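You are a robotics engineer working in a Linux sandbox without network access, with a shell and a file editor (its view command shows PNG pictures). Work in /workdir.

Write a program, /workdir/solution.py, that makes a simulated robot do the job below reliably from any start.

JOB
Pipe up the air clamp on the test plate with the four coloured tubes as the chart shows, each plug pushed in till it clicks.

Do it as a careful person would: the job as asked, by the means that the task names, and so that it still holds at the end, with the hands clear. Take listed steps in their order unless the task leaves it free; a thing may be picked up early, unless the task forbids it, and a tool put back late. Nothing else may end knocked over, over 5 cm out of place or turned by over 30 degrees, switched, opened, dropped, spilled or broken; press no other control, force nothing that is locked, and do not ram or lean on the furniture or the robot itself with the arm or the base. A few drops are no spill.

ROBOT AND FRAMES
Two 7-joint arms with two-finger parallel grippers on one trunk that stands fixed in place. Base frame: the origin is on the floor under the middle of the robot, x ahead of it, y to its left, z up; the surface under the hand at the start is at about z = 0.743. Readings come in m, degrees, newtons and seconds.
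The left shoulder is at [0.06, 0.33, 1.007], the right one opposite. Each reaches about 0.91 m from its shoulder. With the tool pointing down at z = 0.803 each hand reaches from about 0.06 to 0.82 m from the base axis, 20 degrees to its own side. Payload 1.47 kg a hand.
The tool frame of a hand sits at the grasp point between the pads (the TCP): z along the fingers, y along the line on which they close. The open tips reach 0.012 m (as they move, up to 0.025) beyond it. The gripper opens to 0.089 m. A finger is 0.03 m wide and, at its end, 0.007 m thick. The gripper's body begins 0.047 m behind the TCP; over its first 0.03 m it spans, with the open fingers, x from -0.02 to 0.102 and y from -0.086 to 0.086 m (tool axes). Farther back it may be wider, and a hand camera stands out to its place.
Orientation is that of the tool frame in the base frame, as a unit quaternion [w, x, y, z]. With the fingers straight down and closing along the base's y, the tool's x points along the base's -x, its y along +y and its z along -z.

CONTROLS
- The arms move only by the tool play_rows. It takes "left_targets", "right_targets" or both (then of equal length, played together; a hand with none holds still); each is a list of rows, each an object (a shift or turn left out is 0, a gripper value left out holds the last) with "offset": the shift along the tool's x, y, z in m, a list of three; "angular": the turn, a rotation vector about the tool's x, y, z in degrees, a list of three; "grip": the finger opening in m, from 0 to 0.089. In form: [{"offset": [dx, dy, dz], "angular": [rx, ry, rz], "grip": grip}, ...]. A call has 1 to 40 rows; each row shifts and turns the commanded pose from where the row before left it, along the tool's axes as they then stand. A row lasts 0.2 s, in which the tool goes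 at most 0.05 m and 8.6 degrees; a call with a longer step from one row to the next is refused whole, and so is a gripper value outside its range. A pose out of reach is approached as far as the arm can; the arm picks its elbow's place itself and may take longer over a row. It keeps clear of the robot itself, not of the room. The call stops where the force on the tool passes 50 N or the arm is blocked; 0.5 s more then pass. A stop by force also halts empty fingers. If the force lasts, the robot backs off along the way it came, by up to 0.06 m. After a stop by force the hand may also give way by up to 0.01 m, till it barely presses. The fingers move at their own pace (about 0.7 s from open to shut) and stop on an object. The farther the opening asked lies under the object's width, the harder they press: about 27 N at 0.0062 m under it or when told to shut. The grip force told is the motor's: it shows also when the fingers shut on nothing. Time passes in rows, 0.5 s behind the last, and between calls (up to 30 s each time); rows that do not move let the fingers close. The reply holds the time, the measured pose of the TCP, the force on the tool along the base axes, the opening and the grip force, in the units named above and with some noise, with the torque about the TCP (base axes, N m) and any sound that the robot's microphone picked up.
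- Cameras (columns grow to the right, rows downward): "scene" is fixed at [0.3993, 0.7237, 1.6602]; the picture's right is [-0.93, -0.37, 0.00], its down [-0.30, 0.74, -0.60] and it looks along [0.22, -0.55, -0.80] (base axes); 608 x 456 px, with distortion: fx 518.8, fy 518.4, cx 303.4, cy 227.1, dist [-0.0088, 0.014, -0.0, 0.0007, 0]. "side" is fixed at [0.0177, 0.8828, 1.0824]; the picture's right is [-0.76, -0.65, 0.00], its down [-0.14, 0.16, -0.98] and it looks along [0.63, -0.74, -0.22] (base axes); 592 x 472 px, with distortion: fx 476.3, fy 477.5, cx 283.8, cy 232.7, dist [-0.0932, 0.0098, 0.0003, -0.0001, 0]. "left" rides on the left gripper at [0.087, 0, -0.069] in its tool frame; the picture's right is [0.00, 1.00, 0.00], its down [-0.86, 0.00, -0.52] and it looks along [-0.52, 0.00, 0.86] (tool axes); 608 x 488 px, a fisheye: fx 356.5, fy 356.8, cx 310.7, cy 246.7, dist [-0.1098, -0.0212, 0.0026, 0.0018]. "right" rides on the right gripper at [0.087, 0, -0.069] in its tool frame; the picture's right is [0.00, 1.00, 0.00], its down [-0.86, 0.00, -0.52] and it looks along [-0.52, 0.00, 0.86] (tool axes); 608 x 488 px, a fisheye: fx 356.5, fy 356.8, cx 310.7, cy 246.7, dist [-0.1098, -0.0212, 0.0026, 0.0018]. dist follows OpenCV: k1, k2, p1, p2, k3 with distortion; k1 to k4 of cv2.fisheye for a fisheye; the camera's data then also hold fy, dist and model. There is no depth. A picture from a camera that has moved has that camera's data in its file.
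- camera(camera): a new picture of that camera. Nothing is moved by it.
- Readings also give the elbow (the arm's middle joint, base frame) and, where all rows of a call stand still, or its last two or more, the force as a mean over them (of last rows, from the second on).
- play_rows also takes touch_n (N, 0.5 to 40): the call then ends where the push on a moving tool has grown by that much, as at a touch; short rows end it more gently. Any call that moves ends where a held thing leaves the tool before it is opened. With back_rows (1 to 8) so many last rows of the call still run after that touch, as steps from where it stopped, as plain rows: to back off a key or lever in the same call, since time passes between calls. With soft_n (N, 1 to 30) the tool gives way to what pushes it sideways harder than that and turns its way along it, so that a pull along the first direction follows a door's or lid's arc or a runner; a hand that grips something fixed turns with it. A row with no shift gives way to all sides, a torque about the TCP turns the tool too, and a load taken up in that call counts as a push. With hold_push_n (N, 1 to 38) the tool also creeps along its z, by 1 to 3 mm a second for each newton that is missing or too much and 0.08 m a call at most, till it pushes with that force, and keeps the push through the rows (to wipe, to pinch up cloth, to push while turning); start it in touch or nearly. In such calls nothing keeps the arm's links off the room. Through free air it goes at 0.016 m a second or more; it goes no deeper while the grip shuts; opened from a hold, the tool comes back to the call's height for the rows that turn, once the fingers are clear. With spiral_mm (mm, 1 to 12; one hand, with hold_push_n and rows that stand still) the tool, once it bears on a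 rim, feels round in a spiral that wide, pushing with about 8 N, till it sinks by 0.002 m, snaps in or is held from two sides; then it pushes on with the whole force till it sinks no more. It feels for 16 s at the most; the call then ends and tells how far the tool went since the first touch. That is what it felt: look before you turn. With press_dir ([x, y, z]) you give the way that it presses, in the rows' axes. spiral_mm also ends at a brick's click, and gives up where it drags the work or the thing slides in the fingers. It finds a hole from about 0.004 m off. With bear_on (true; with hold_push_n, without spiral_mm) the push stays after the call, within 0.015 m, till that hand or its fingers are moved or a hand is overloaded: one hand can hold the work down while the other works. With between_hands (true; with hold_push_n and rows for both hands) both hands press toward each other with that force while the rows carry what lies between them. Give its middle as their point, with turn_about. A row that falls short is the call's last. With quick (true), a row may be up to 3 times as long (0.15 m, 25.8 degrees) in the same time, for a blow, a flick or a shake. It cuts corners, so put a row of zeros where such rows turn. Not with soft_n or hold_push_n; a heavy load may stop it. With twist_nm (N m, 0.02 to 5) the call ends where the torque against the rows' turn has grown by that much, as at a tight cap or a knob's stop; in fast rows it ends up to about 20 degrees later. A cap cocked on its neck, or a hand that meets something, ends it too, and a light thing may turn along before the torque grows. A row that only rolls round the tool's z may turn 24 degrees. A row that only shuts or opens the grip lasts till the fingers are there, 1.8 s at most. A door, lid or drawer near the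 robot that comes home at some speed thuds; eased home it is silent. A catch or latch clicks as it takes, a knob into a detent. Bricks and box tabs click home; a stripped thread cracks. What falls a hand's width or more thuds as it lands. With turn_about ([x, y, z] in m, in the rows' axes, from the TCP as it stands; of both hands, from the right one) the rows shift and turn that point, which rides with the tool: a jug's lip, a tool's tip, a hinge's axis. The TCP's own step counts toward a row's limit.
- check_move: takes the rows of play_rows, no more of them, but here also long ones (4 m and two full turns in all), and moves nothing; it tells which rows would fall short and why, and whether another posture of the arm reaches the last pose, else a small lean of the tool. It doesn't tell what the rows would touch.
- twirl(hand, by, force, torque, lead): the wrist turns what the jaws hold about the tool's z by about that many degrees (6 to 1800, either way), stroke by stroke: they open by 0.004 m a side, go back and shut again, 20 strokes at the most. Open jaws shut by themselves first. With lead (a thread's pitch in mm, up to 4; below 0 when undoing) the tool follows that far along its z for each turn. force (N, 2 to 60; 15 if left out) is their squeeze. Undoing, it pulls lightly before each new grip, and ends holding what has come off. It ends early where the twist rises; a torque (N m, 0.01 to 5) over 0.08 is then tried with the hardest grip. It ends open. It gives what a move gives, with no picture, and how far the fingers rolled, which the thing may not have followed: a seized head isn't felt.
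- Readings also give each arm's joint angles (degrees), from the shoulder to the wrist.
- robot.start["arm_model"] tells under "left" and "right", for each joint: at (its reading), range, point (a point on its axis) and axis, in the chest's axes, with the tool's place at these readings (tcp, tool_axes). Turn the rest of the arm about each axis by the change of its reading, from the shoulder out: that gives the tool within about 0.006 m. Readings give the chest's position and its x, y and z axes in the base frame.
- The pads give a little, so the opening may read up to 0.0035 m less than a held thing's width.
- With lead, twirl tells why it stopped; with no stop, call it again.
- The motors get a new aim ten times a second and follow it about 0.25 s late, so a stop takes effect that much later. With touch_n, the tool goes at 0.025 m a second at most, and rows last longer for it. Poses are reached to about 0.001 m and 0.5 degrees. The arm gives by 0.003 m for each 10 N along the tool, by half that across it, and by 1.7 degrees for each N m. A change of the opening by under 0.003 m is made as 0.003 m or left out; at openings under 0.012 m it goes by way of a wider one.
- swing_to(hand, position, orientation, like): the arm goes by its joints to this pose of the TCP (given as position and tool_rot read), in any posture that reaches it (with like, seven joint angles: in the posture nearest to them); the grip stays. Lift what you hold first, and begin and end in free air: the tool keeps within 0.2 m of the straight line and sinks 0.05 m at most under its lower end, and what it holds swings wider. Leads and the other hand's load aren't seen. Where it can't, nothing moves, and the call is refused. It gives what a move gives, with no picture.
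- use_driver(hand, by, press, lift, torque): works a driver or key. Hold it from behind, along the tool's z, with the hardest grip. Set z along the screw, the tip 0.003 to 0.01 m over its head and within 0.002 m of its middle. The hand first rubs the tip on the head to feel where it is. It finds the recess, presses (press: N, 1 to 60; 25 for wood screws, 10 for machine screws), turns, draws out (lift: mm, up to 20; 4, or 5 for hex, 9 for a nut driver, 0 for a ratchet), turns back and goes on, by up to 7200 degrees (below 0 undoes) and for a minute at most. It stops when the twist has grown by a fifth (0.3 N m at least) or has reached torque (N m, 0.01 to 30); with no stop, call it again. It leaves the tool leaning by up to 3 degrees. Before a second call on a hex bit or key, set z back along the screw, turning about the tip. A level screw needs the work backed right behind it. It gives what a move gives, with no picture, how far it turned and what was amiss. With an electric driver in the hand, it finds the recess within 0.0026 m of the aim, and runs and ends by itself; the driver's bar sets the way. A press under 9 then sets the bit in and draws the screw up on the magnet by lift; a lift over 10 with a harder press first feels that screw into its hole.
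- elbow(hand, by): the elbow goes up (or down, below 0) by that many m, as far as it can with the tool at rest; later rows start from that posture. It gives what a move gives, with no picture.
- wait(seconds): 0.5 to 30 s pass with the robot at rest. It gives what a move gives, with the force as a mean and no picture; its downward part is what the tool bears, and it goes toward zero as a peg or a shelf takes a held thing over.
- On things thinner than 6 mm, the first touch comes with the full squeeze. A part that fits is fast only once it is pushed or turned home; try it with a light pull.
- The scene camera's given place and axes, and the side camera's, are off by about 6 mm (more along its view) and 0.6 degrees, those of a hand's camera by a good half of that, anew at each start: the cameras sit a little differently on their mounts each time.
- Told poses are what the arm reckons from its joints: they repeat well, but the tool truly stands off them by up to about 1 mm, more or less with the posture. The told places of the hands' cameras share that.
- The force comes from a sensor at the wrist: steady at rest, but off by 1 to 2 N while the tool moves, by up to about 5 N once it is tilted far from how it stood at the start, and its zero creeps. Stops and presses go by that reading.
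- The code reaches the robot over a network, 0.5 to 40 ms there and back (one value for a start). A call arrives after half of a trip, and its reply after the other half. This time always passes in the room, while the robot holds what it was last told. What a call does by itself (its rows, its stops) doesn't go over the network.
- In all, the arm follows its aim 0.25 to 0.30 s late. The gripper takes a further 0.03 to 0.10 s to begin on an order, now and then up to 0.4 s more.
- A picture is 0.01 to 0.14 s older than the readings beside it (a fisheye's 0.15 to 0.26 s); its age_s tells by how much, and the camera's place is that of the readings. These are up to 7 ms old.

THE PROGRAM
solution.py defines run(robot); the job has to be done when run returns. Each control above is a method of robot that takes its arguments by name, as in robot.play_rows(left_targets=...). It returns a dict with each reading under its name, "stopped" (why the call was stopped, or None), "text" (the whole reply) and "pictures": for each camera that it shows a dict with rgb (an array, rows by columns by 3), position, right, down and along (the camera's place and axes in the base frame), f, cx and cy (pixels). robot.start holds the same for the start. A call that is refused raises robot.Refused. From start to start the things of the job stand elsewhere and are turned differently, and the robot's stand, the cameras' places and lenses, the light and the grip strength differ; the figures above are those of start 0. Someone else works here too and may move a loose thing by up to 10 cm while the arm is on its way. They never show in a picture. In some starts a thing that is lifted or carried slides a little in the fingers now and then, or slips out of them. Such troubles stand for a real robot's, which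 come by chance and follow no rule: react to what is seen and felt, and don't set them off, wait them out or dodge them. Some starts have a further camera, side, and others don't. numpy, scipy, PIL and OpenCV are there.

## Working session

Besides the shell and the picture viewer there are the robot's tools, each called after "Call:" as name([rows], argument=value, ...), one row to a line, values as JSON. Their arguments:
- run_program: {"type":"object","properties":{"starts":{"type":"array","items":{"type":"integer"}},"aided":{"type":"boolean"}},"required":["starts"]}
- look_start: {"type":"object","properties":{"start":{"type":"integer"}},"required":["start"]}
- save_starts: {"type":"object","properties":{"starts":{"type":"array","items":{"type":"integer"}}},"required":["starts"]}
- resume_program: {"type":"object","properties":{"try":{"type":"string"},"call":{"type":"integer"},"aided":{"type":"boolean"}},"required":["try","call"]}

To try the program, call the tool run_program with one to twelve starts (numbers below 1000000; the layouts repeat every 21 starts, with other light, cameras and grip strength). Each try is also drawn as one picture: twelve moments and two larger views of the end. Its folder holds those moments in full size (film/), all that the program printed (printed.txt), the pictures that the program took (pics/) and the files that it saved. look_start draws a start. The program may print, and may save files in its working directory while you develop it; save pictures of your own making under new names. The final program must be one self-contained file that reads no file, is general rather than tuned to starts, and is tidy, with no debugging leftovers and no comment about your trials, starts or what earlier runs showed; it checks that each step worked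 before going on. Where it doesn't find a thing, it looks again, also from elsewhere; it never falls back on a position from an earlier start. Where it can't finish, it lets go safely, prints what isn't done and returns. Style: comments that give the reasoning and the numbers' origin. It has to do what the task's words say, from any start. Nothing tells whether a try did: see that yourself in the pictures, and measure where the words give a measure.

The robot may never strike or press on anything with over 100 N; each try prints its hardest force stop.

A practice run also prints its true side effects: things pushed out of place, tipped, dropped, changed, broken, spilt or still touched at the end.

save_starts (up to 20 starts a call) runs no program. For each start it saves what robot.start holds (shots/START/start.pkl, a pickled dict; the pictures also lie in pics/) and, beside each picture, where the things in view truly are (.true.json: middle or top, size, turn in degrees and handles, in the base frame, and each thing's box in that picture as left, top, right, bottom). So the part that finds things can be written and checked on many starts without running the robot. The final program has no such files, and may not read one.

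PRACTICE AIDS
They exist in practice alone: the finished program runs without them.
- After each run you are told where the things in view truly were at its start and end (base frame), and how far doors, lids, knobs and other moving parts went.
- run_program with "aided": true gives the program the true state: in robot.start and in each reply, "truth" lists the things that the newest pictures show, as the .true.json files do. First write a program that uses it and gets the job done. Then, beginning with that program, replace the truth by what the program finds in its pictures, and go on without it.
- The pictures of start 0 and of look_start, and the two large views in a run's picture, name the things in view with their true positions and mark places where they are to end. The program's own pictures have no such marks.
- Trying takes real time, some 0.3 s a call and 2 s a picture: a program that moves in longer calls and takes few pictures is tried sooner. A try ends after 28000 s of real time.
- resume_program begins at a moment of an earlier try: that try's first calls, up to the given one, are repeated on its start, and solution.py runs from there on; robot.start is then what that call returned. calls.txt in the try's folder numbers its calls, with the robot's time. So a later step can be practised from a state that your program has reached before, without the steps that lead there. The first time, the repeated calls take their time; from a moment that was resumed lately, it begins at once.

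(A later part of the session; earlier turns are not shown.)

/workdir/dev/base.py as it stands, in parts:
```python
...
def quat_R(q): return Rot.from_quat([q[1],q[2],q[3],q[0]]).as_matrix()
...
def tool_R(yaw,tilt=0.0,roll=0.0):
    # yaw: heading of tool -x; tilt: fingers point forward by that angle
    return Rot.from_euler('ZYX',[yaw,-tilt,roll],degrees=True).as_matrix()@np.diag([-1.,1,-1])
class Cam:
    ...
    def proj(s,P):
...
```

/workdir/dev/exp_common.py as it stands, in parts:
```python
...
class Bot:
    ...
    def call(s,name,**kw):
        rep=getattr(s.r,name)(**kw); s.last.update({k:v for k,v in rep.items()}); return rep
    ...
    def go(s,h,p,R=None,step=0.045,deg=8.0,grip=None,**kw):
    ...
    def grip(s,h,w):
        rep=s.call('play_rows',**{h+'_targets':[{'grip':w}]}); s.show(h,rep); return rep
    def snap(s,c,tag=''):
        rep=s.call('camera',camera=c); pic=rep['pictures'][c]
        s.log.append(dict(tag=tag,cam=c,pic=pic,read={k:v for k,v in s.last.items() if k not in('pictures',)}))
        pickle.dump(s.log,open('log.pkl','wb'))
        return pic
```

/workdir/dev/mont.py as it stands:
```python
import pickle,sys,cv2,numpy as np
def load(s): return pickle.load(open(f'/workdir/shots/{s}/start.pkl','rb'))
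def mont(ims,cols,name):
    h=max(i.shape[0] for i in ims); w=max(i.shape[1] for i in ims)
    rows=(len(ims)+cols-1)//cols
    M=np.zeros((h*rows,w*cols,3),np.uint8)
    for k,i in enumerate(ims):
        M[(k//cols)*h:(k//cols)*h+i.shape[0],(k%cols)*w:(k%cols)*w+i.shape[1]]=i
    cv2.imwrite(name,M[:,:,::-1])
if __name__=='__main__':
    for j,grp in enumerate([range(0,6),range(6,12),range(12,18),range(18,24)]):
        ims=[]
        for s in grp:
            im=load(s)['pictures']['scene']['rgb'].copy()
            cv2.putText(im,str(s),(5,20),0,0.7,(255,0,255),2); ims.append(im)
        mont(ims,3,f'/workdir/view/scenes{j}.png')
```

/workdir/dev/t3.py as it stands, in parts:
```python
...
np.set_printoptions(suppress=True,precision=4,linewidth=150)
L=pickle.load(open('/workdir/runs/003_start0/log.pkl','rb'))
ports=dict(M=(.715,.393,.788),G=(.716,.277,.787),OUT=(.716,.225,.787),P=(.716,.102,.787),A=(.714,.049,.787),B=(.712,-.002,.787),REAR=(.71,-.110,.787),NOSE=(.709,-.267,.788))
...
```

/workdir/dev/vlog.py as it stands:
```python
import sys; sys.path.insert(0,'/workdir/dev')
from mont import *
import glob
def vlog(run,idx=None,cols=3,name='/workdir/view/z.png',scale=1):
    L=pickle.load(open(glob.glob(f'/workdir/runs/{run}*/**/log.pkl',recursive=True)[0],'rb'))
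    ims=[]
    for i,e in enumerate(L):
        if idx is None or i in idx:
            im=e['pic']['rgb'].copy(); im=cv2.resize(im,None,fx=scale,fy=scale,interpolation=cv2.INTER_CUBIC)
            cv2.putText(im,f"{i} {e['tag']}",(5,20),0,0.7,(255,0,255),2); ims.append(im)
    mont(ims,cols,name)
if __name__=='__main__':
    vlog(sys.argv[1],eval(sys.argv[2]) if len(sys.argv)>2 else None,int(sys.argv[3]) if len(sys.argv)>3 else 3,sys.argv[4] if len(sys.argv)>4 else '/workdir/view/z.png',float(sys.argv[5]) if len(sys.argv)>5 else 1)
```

```bash
cd /workdir; sed -e "s/\[\"left joints allow[^]]*\]\"//; s/{'name': 'green /{/" runs/004_start0/printed.txt | cut -c1-260 | grep -v "air tube" | head -60; python3 dev/vlog.py 004 "range(12)" 4
```

```text
t3.1 left [0.5592 0.45   0.8495] err [-0.8  0.  -0.5] 0.18deg F[-0.4, 0.2, 0.0] M[-0.03, -0.03, 0.0] w0.0128 g0.0 J[14.7, 18.9, -29.9, 116.2, 12.4, 47.9, -112.3] stop=None ]
t4.2 left [0.5604 0.4501 0.7851] err [0.4 0.1 0.1] 0.33deg F[-0.1, 0.0, 0.0] M[-0.01, -0.02, 0.0] w0.0128 g0.1 J[11.1, 26.4, -25.6, 117.5, 18.0, 39.8, -116.3] stop=None ]
t8.0 left [0.5606 0.4502 0.7714] err [ 0.6  0.2 16.4] 0.33deg F[-0.3, 0.0, 0.4] M[-0.01, -0.03, 0.0] w0.0128 g0.0 J[12.2, 28.6, -26.6, 117.4, 20.7, 38.5, -118.1] stop=stopped in row 17 (left hand): the force on the tool changed by as much as was asked; the com
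t9.0 left [0.5606 0.4502 0.7714]  F[-0.3, 0.0, 0.2] M[-0.01, -0.03, 0.01] w0.0128 g0.0 J[12.2, 28.6, -26.6, 117.5, 20.7, 38.4, -118.1] stop=None []
t12.1 left [0.56   0.4489 0.8205] err [ 0.  -1.1  0.5] 0.20deg F[-0.2, 0.0, -0.2] M[0.0, -0.03, 0.0] w0.0296 g0.0 J[14.5, 22.5, -29.4, 117.0, 15.3, 44.3, -114.2] stop=None ]
t13.0 left [0.6399 0.4826 0.8107] err [ 0.5  0.6 -0.3] 0.44deg F[0.0, 0.0, 0.5] M[0.0, -0.02, 0.01] w0.0296 g0.0 J[6.3, 38.1, -25.7, 94.1, 19.4, 52.5, -114.4] stop=None ]
t16.1 left [0.6398 0.4828 0.771 ] err [0.4 0.8 0. ] 0.28deg F[-0.1, -0.1, 0.6] M[-0.01, -0.01, 0.0] w0.0296 g0.0 J[6.0, 42.0, -25.1, 94.9, 22.7, 48.2, -116.5] stop=None ]
t19.1 left [0.6397 0.4829 0.7713]  F[-0.4, 0.2, 0.8] M[0.0, -0.02, 0.01] w0.0131 g26.6 J[6.1, 41.9, -25.2, 94.9, 22.6, 48.2, -116.5] stop=None ]
    {plug', 'centre': [0.639, 0.493, 0.753], 'yaw': -15.0, 'tilt': 89, 'foot_top_z': [0.746, 0.76]}
    {plug', 'centre': [0.645, 0.179, 0.752], 'yaw': -180.0, 'tilt': 90, 'foot_top_z': [0.746, 0.759]}
t21.5 left [0.6381 0.4818 0.8047] err [-1.3 -0.2 -0.3] 0.28deg F[-0.1, 0.1, -0.2] M[-0.01, 0.0, -0.01] w0.0128 g27.1 J[6.7, 38.3, -26.1, 94.9, 20.6, 51.6, -115.3] stop=None ]
    {plug', 'centre': [0.638, 0.492, 0.786], 'yaw': -15.0, 'tilt': 89, 'foot_top_z': [0.779, 0.793]}
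    {plug', 'centre': [0.645, 0.18, 0.753], 'yaw': -1.0, 'tilt': 90, 'foot_top_z': [0.746, 0.759]}
t27.2 left [0.6368 0.3918 0.8025] err [ 1.2 -0.2 -0.5] 0.26deg F[-0.3, 0.4, -0.4] M[-0.05, -0.07, 0.02] w0.0131 g26.9 J[-25.1, 34.4, 22.1, 100.4, -16.8, 48.5, -175.3] stop=None ]
    {plug', 'centre': [0.647, 0.392, 0.784], 'yaw': -107.0, 'tilt': 89, 'foot_top_z': [0.777, 0.791]}
    {plug', 'centre': [0.382, 0.236, 0.736], 'yaw': -135.0, 'tilt': 76, 'foot_top_z': [0.725, 0.748]}
t30.9 left [0.6663 0.3923 0.7999] err [-13.3   0.3  -3.1] 3.58deg F[-33.9, -0.2, 3.8] M[-0.07, -3.1, -0.08] w0.0128 g27.4 J[-24.0, 37.9, 21.6, 96.1, -18.1, 45.8, -174.9] stop=None ]
    {plug', 'centre': [0.678, 0.392, 0.782], 'yaw': -37.0, 'tilt': 93, 'foot_top_z': [0.774, 0.789]}
    {plug', 'centre': [0.38, 0.296, 0.739], 'yaw': -160.0, 'tilt': 81, 'foot_top_z': [0.729, 0.749]}
t33.8 left [0.6639 0.3927 0.8021] err [-16.7   0.7  -0.9] 1.66deg F[0.4, -0.4, 0.2] M[0.04, 0.09, -0.01] w0.0128 g27.1 J[-24.0, 38.4, 21.9, 94.3, -17.8, 49.2, -175.6] stop=stopped in row 1 (left hand): the force on the tool passed its limit at 57 N (the readin
t34.5 left [0.6654 0.3935 0.7988] err [-16.2   1.5  -4.2] 2.99deg F[-39.0, -1.5, 3.3] M[-0.05, -3.5, -0.16] w0.0128 g27.5 J[-24.2, 38.3, 21.8, 95.5, -18.2, 46.6, -174.8] stop=None , 'stops so far: 1, the hardest at 57 N']
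    {plug', 'centre': [0.677, 0.393, 0.781], 'yaw': -42.0, 'tilt': 92, 'foot_top_z': [0.773, 0.788]}
    {plug', 'centre': [0.377, 0.305, 0.738], 'yaw': -143.0, 'tilt': 80, 'foot_top_z': [0.728, 0.749]}
t37.5 left [0.6659 0.3935 0.7985]  F[-34.7, 0.7, 6.2] M[0.03, -3.27, -0.06] w0.0296 g0.0 J[-24.3, 38.2, 21.8, 95.8, -18.2, 46.1, -174.8] stop=None , 'stops so far: 1, the hardest at 57 N']
    {plug', 'centre': [0.674, 0.409, 0.753], 'yaw': 103.0, 'tilt': 90, 'foot_top_z': [0.746, 0.759]}
    {plug', 'centre': [0.376, 0.306, 0.738], 'yaw': -145.0, 'tilt': 80, 'foot_top_z': [0.728, 0.749]}
t40.2 left [0.6764 0.391  0.8868] err [20.8 -1.   3.8] 3.44deg F[-0.2, -0.3, 0.1] M[0.05, -0.03, -0.01] w0.0296 g0.1 J[-24.5, 39.2, 27.1, 78.3, -17.9, 70.4, -175.7] stop=None , 'stops so far: 1, the hardest at 57 N']
    {plug', 'centre': [0.674, 0.409, 0.753], 'yaw': 103.0, 'tilt': 90, 'foot_top_z': [0.746, 0.759]}
    {plug', 'centre': [0.376, 0.306, 0.738], 'yaw': -145.0, 'tilt': 80, 'foot_top_z': [0.728, 0.749]}
```

View /workdir/view/z.png

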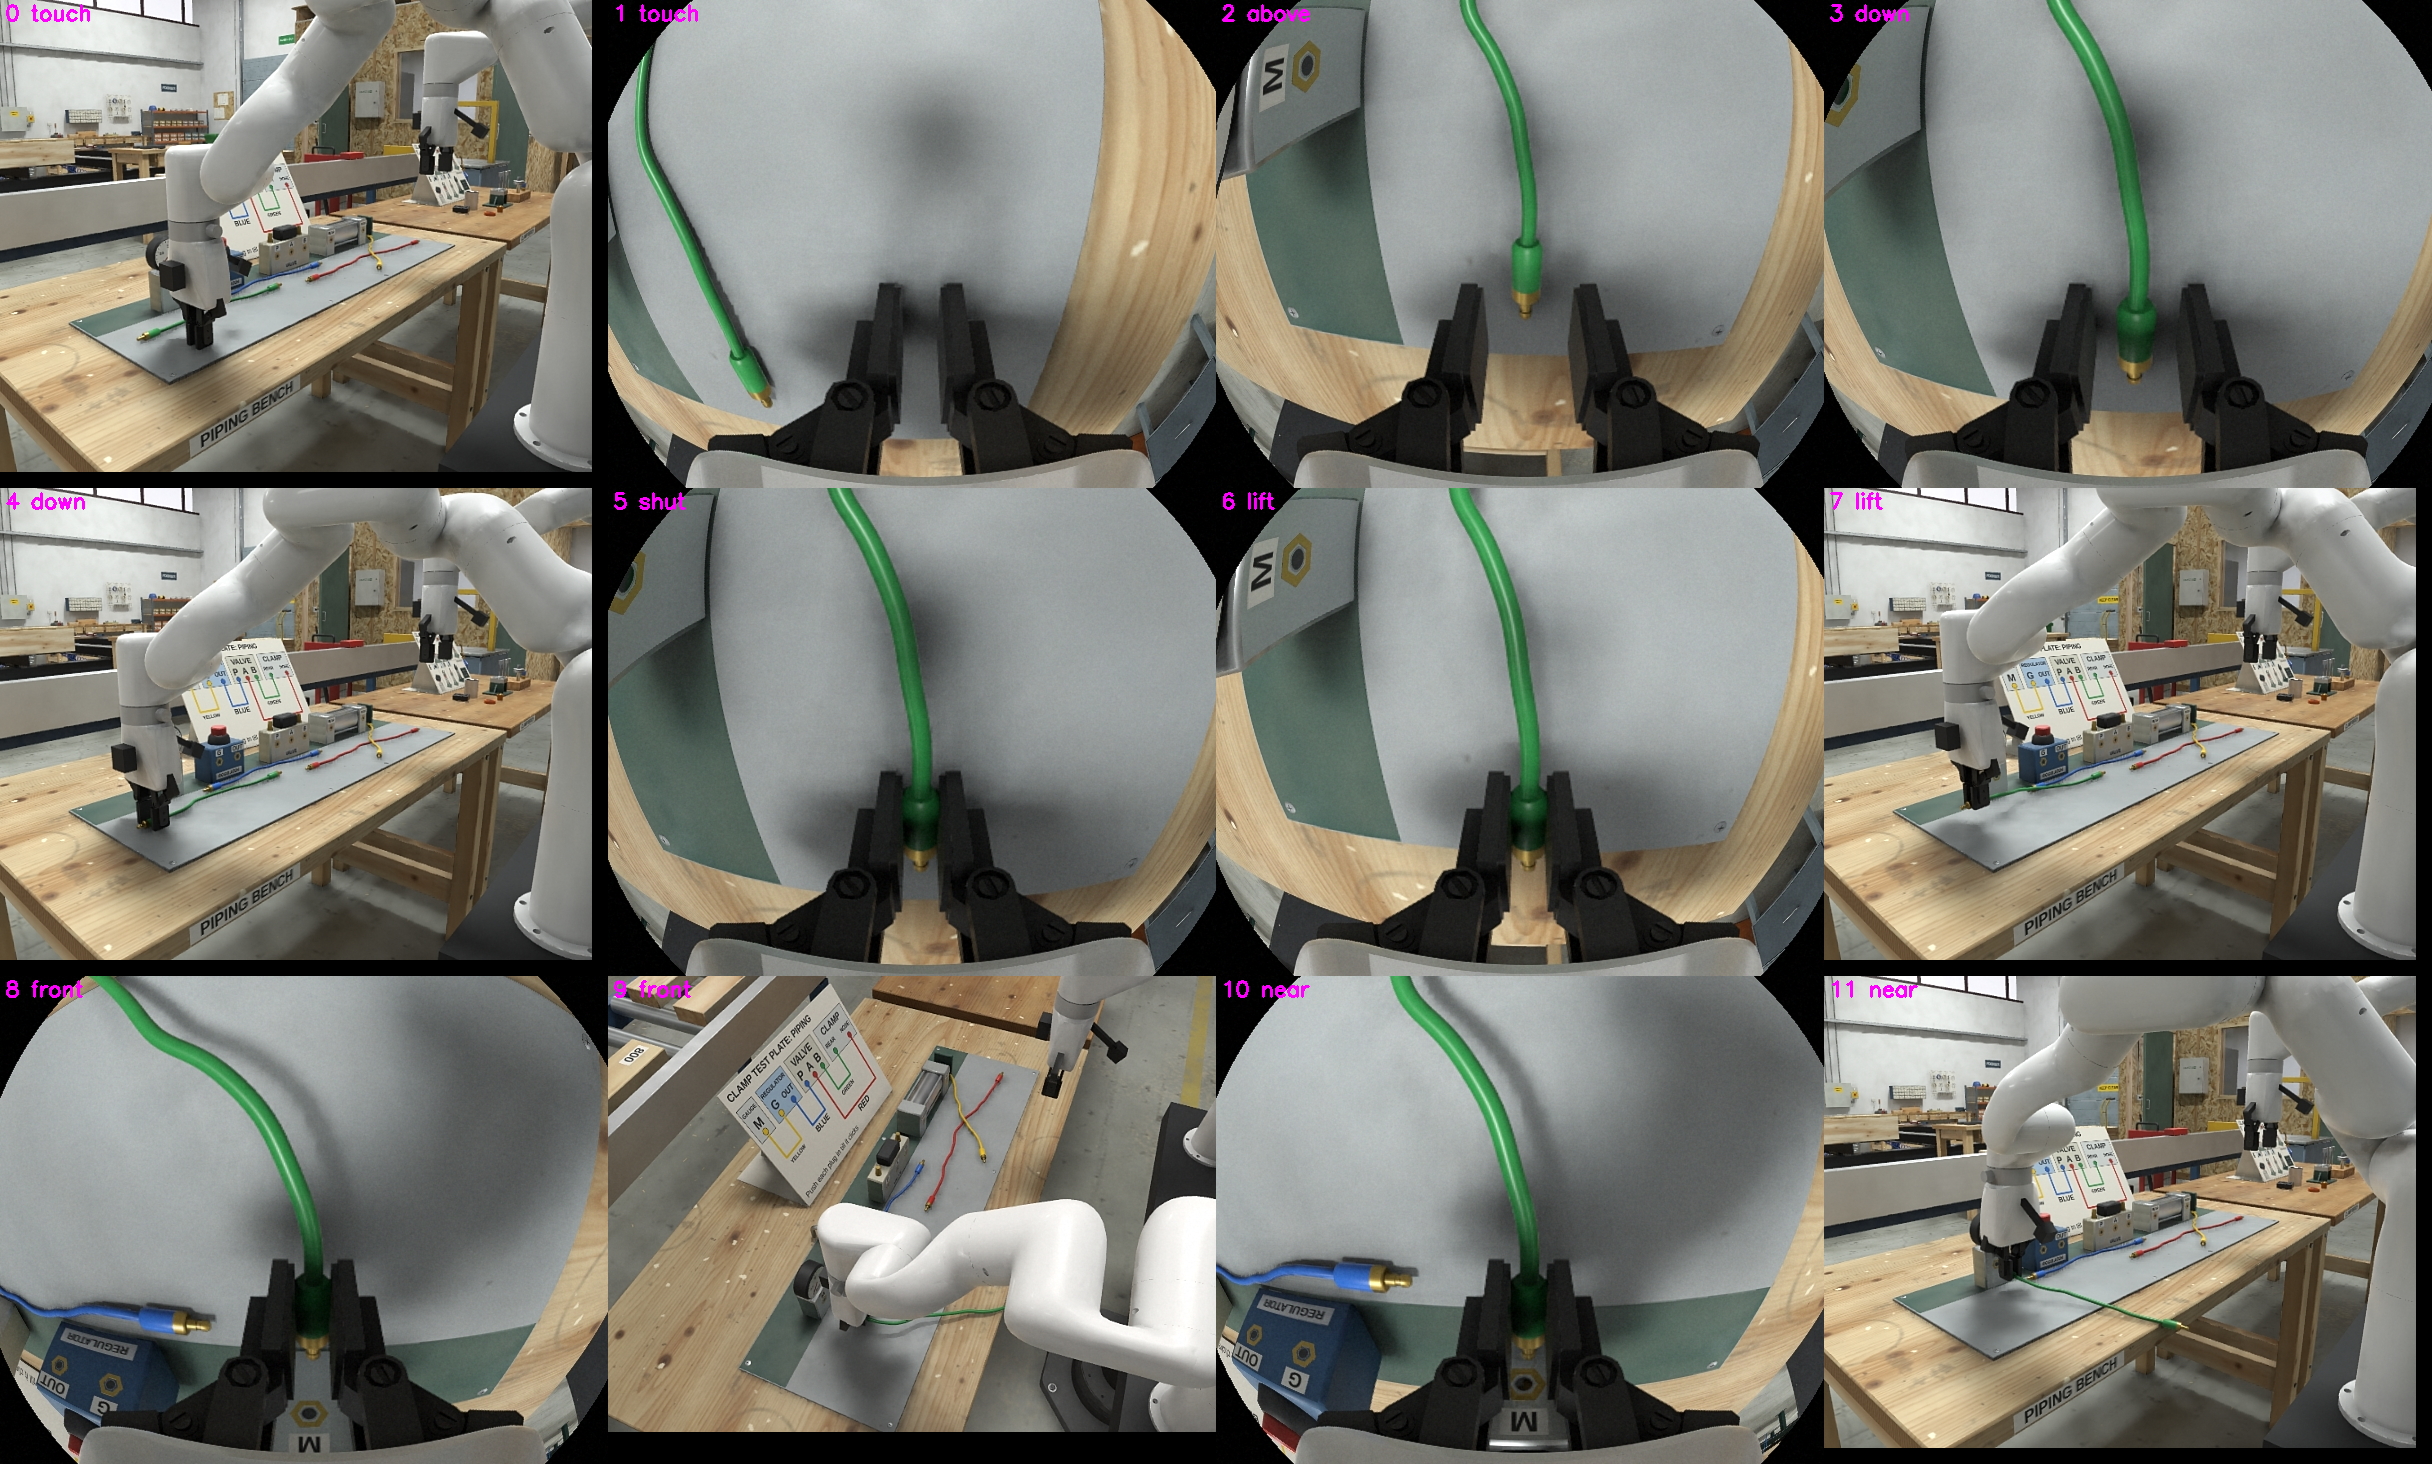

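```bash
cd /workdir && cat > dev/e3.py <<'EOF'
def run(robot):
    b=Bot(robot); h='left'
    def snap(c,tag=''):
        b.call('wait',seconds=0.5); return b.snap(c,tag)
    P=[0.33,0.52,0.90]
    b.go(h,P,tool_R(40.5,0),grip=0.013); snap('side','a')
    b.go(h,P,tool_R(130.5,0)); snap('side','b')
    b.grip(h,0.03); snap('side','c')
    b.go(h,P,tool_R(220.5,0)); snap('side','d')
    b.go(h,P,tool_R(310.5,0)); snap('side','e')
    b.go(h,P,tool_R(90,0))
    # fixtures from above
    b.grip(h,0.089)
    for y in (0.40,0.25,0.05):
        b.go(h,[0.66 if y>0.1 else 0.62,y,0.98],tool_R(90,0)); snap('left','top')
    b.go(h,[0.45,0.40,1.0],tool_R(20,0))
    h='right'
    for y in (-0.05,-0.2,-0.35):
        b.go(h,[0.66,y,0.98],tool_R(-90,0)); snap('right','top')
    b.go(h,[0.4,-0.2,1.0],tool_R(-170,0)); snap('right','back')
    b.go(h,[0.45,-0.05,1.0],tool_R(-180,0)); snap('right','back')
EOF
cat dev/base.py dev/exp_common.py dev/e3.py > solution.py
```

```text
(no output)
```

Call:
run_program(starts=[0])

```text
start 0: the program ran to its end; ended at 49 s after 42 calls; force stops 0; side effects: none; picture: runs/005_start0/film.png
truly, at the start (base frame, m): yellow air tube middle [0.646, -0.219, 0.753]; yellow plug middle [0.553, -0.091, 0.752], turned 27.0 degrees; blue air tube middle [0.692, 0.156, 0.75]; blue plug middle [0.685, 0.318, 0.752], turned -1.0 degrees; blue plug middle [0.677, -0.005, 0.752], turned 178.0 degrees; red air tube middle [0.621, -0.145, 0.75]; red plug middle [0.62, 0.087, 0.752], turned 0.0 degrees; red plug middle [0.597, -0.376, 0.752], turned 5.0 degrees; green air tube middle [0.654, 0.336, 0.75]; green plug middle [0.639, 0.493, 0.752], turned 2.0 degrees; green plug middle [0.645, 0.179, 0.752], turned -180.0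 degrees
truly, at the end (base frame, m): yellow air tube middle [0.646, -0.219, 0.753]; yellow plug middle [0.553, -0.091, 0.752], turned 27.0 degrees; yellow plug middle [0.736, -0.349, 0.752], turned -138.0 degrees; blue air tube middle [0.692, 0.156, 0.75]; blue plug middle [0.685, 0.318, 0.752], turned -1.0 degrees; blue plug middle [0.677, -0.005, 0.752], turned 178.0 degrees; red air tube middle [0.621, -0.145, 0.75]; red plug middle [0.62, 0.087, 0.752], turned 0.0 degrees; red plug middle [0.597, -0.376, 0.752], turned 5.0 degrees; green air tube middle [0.654, 0.336, 0.75]; green plug middle [0.639, 0.493, 0.752], turned 2.0 degrees; green plug middle [0.645, 0.179, 0.752], turned -180.0 degrees
75.6] stop=None ['left hand out of reach, approached as far as the arm can: row 1 (row 1: joint 2, 7 at its end (1 is at the shoulder); short by 0.011 m and 0.0 degrees)', "left joints allow a turn about the tool's z of: [360.0, 0.0]"]
t26.4 left [0.3585 0.5085 0.9076] err [-301.5  258.5  -72.4] 0.67deg F[-0.2, 0.2, -0.1] M[-0.02, -0.03, 0.0] w0.0888 g0.1 J[-141.4, -115.5, 52.4, 137.6, 80.8, 133.7, 175.5] stop=None ['left hand out of reach, approached as far as the arm can: row 1 (row 1: joint 2, 7 at its end (1 is at the shoulder); short by 0.038 m and 0.0 degrees)', "left joints allow a turn about the tool's z of: [360.0, 0.0]"]
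t28.3 left [0.3595 0.5063 0.9091] err [-260.5  456.3  -70.9] 1.01deg F[-0.3, 0.5, -0.1] M[-0.06, -0.05, 0.0] w0.0888 g0.0 J[-141.9, -115.4, 52.0, 137.0, 80.5, 134.6, 175.4] stop=None ['left hand out of reach, approached as far as the arm can: row 1 (row 1: joint 2, 7 at its end (1 is at the shoulder); short by 0.041 m and 0.0 degrees)', "left joints allow a turn about the tool's z of: [360.0, 0.0]"]
t31.6 left [0.4491 0.3999 0.9999] err [-0.9 -0.1 -0.1] 0.42deg F[-0.1, 0.1, -0.2] M[-0.03, -0.03, -0.01] w0.0888 g0.0 J[-125.0, -93.0, 49.9, 119.0, 70.7, 126.5, 130.7] stop=None ["left joints allow a turn about the tool's z of: [350.0, -50.0]"]
t34.7 right [ 0.66   -0.0503  0.9798] err [ 0.  -0.3 -0.2] 0.11deg F[0.3, -0.2, -0.5] M[0.04, 0.06, 0.0] w0.0888 g0.1 J[36.5, 44.2, -22.5, 53.4, 15.4, 84.8, -71.4] stop=None ["right joints allow a turn about the tool's z of: [260.0, -110.0]"]
t37.8 right [ 0.6598 -0.1995  0.9796] err [-0.2  0.5 -0.4] 0.11deg F[0.0, -0.2, 0.3] M[0.03, 0.02, -0.01] w0.0888 g0.0 J[31.5, 31.2, -27.4, 75.6, 14.4, 76.6, -85.9] stop=None ["right joints allow a turn about the tool's z of: [280.0, -100.0]"]
t40.3 right [ 0.6596 -0.3511  0.9802] err [-0.4 -1.1  0.2] 0.34deg F[0.1, -0.1, 0.0] M[0.01, 0.04, 0.0] w0.0888 g0.1 J[20.9, 28.7, -31.1, 80.2, 15.0, 75.3, -100.6] stop=None ["right joints allow a turn about the tool's z of: [300.0, -80.0]"]
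t44.7 right [ 0.4001 -0.2005  0.9992] err [ 0.1 -0.5 -0.8] 0.44deg F[0.0, -0.1, -0.1] M[0.02, 0.02, 0.0] w0.0888 g0.0 J[42.6, -23.2, -18.8, 133.1, -8.1, 68.9, 18.3] stop=None ["right joints allow a turn about the tool's z of: [170.0, -250.0]"]
t47.8 right [ 0.45   -0.0506  1.0003] err [ 0.  -0.6  0.3] 0.38deg F[0.2, -0.3, 0.1] M[0.05, 0.03, 0.0] w0.0888 g0.1 J[46.7, 1.0, -11.3, 110.2, 0.5, 69.0, 35.3] stop=None ["right joints allow a turn about the tool's z of: [140.0, -210.0]"]
```

```bash
cd /workdir && cat > dev/t4.py <<'EOF'
import sys; sys.path.insert(0,'/workdir/dev')
from base import *; from mont import *
L=pickle.load(open('/workdir/runs/005_start0/log.pkl','rb'))
ims=[]
for i,ax in [(0,0),(1,1),(2,1),(3,0)]:
    e=L[i]; C=Cam(e['pic']); p=np.array(e['read']['left_position']); R=quat_R(e['read']['left_tool_rot'])
    res=0.0005; a=np.arange(-0.13,0.13,res); z=np.arange(-0.27,0.05,res); A,Z=np.meshgrid(a,z)
    pts=p+A[...,None]*R[:,ax]+Z[...,None]*R[:,2]
    uv=C.proj(pts).astype(np.float32); im=cv2.remap(C.rgb,uv[...,0],uv[...,1],cv2.INTER_CUBIC)
    im=(255*(im/255.)**0.7).astype(np.uint8)
    for v in np.arange(-0.12,0.121,0.02):
        for w in np.arange(-0.26,0.041,0.02):
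            cv2.circle(im,(int(round((v+0.13)/res)),int(round((w+0.27)/res))),1 if abs(v)>1e-6 and abs(w)>1e-6 else 2,(255,0,255) if abs(v)>1e-6 and abs(w)>1e-6 else (0,255,0),-1)
    ims.append(im)
mont(ims,4,'/workdir/view/z.png')
EOF
python3 dev/t4.py; python3 dev/vlog.py 005 "range(8,13)" 3 view/z2.png
```

```text
(no output)
```

View /workdir/view/z.png

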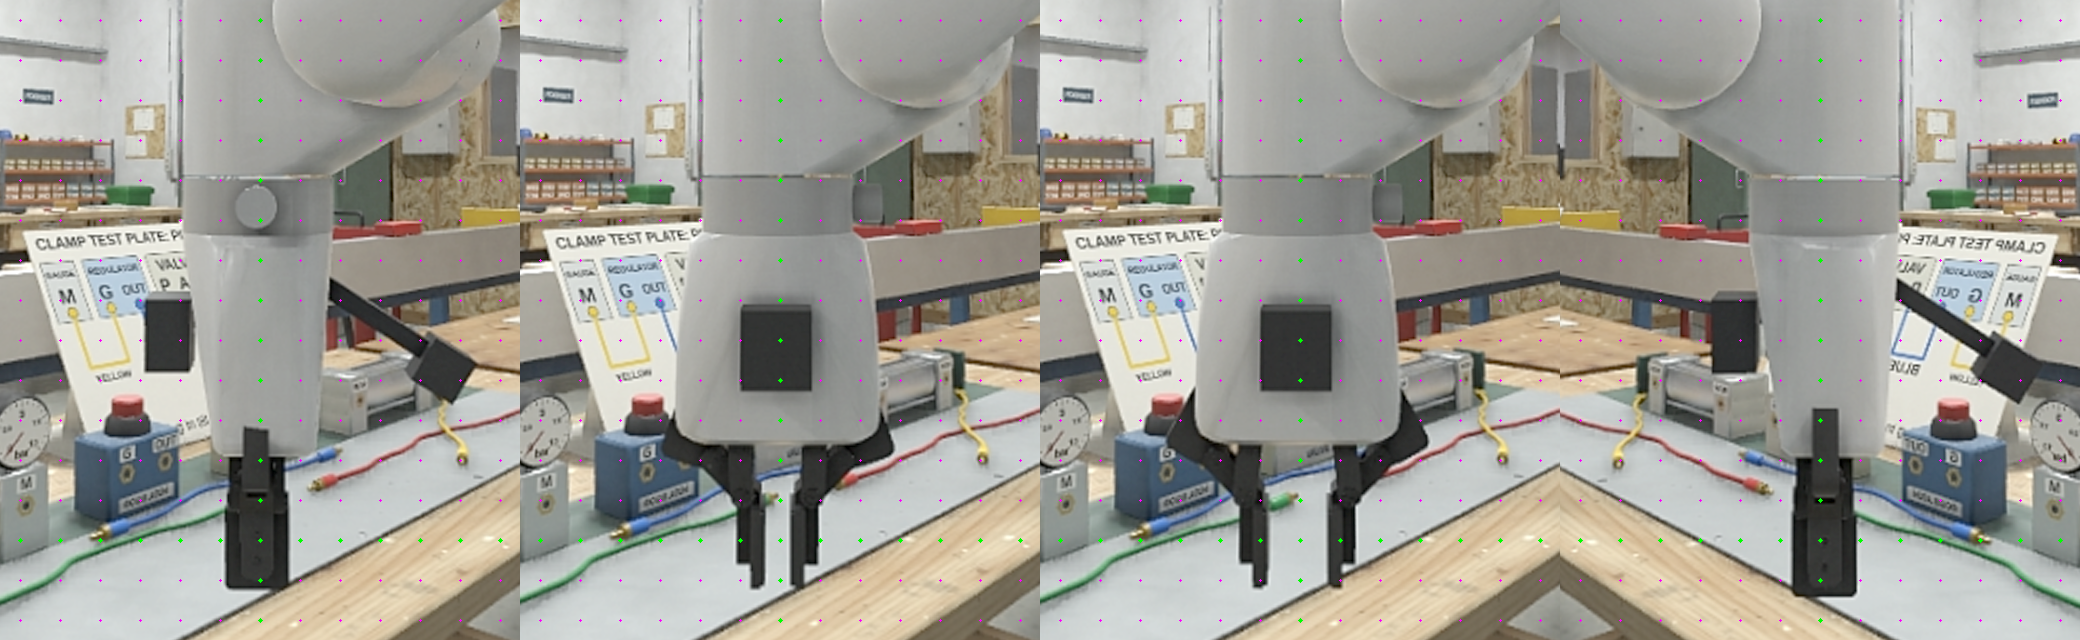

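View /workdir/view/z2.png

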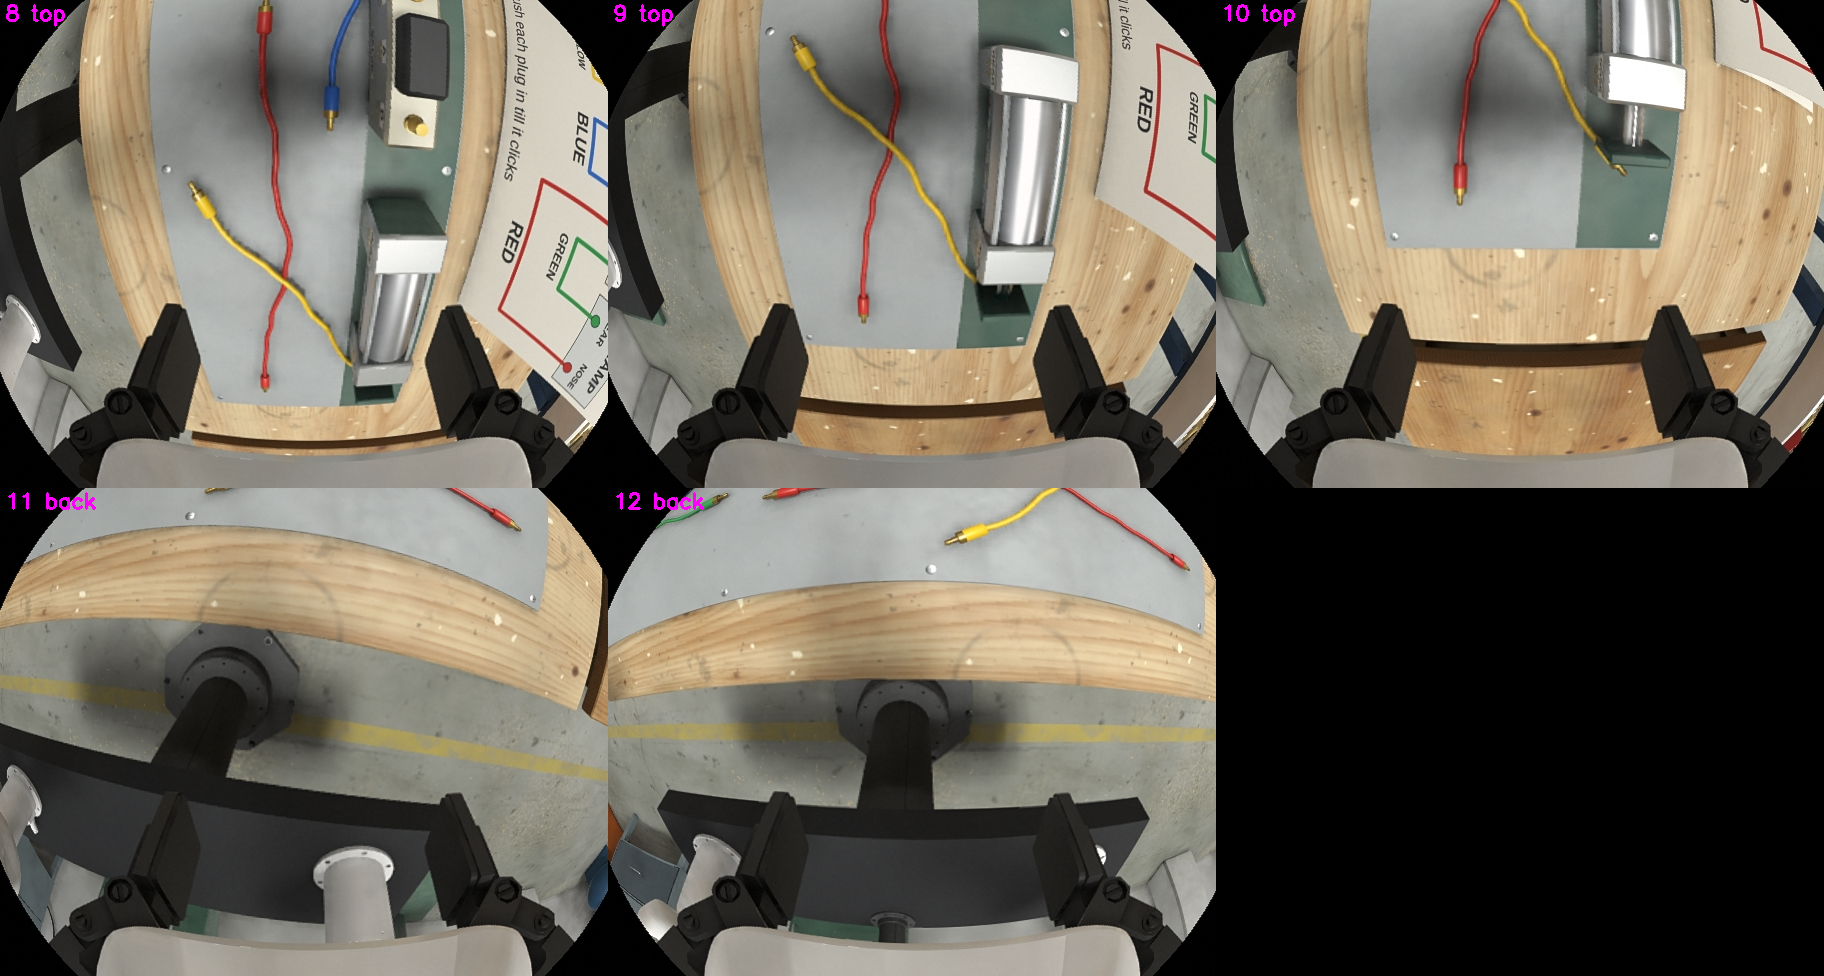

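```bash
cd /workdir && cat > dev/t5.py <<'EOF'
import sys; sys.path.insert(0,'/workdir/dev')
from base import *; from mont import *
L=pickle.load(open('/workdir/runs/003_start0/log.pkl','rb')); L5=pickle.load(open('/workdir/runs/005_start0/log.pkl','rb'))
a=np.radians(-0.44); U=np.array([np.cos(a),np.sin(a),0]); V=np.array([-np.sin(a),np.cos(a),0]); O=np.array([0.715,0.0493,0.7455])
D={'left':np.array([1.1446,2.5334,8.5819,17.6659,-8.4199,4.3155])/1000,'right':np.array([-0.897,-0.3677,-1.0797,9.4962,-3.1891,-7.3038])/1000}
def cam(e):
    C=Cam(e['pic'])
    if e['cam'] in D:
        d=D[e['cam']]; C.p=C.p+C.R@d[:3]; C.R=C.R@Rot.from_rotvec(d[3:]).as_matrix()
    return C
def face(e,v0,v1,u=0,res=0.0005):
    C=cam(e); v=np.arange(v1,v0,-res); z=np.arange(0.17,-0.01,-res); Vv,Z=np.meshgrid(v,z)
    uv=C.proj(O+u*U+Vv[...,None]*V+Z[...,None]*[0,0,1]).astype(np.float32); im=cv2.remap(C.rgb,uv[...,0],uv[...,1],cv2.INTER_CUBIC)
    for vv in np.arange(np.ceil(v0/0.02)*0.02,v1,0.02):
        x=int(round((v1-vv)/res))
        for zz in np.arange(0,0.17,0.02): cv2.circle(im,(x,int(round((0.17-zz)/res))),1,(255,0,255),-1)
        cv2.putText(im,f"{vv*100:.0f}",(x-10,355),0,0.4,(255,0,255),1)
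    return im
mont([np.hstack([face(L[0],0.13,0.42),face(L[6],-0.1,0.25)]),np.hstack([face(L[15],-0.2,0.1),face(L[9],-0.42,-0.1)])],1,'/workdir/view/z.png')
def top(e,v0,v1,u0,u1,z,res=0.0005):
    C=cam(e); v=np.arange(v1,v0,-res); u=np.arange(u1,u0,-res); Vv,Uu=np.meshgrid(v,u)
    uv=C.proj(O+Uu[...,None]*U+Vv[...,None]*V+[0,0,z]).astype(np.float32); im=cv2.remap(C.rgb,uv[...,0],uv[...,1],cv2.INTER_CUBIC)
    st=0.02 if res<0.001 else 0.05
    for vv in np.arange(np.ceil(v0/st)*st,v1,st):
        x=int(round((v1-vv)/res))
        for uu in np.arange(np.ceil(u0/st)*st,u1,st):
            y=int(round((u1-uu)/res)); cv2.circle(im,(x,y),1,(255,0,255),-1); cv2.putText(im,f"{uu*100:.0f}",(0,y),0,0.4,(255,0,255),1)
        cv2.putText(im,f"{vv*100:.0f}",(x-10,im.shape[0]-4),0,0.4,(255,0,255),1)
    return im
d=load(0); d14=load(14)
sc=dict(cam='scene',pic=d['pictures']['scene'])
mont([top(sc,-0.7,0.7,-0.4,0.4,0,0.001),np.hstack([top(L5[8],-0.12,0.08,-0.04,0.12,0.072),top(L5[9],-0.42,-0.12,-0.04,0.12,0.07),top(L5[10],-0.52,-0.32,-0.04,0.12,0.0)])],1,'/workdir/view/z2.png')
EOF
python3 dev/t5.py
```

```text
(no output)
```

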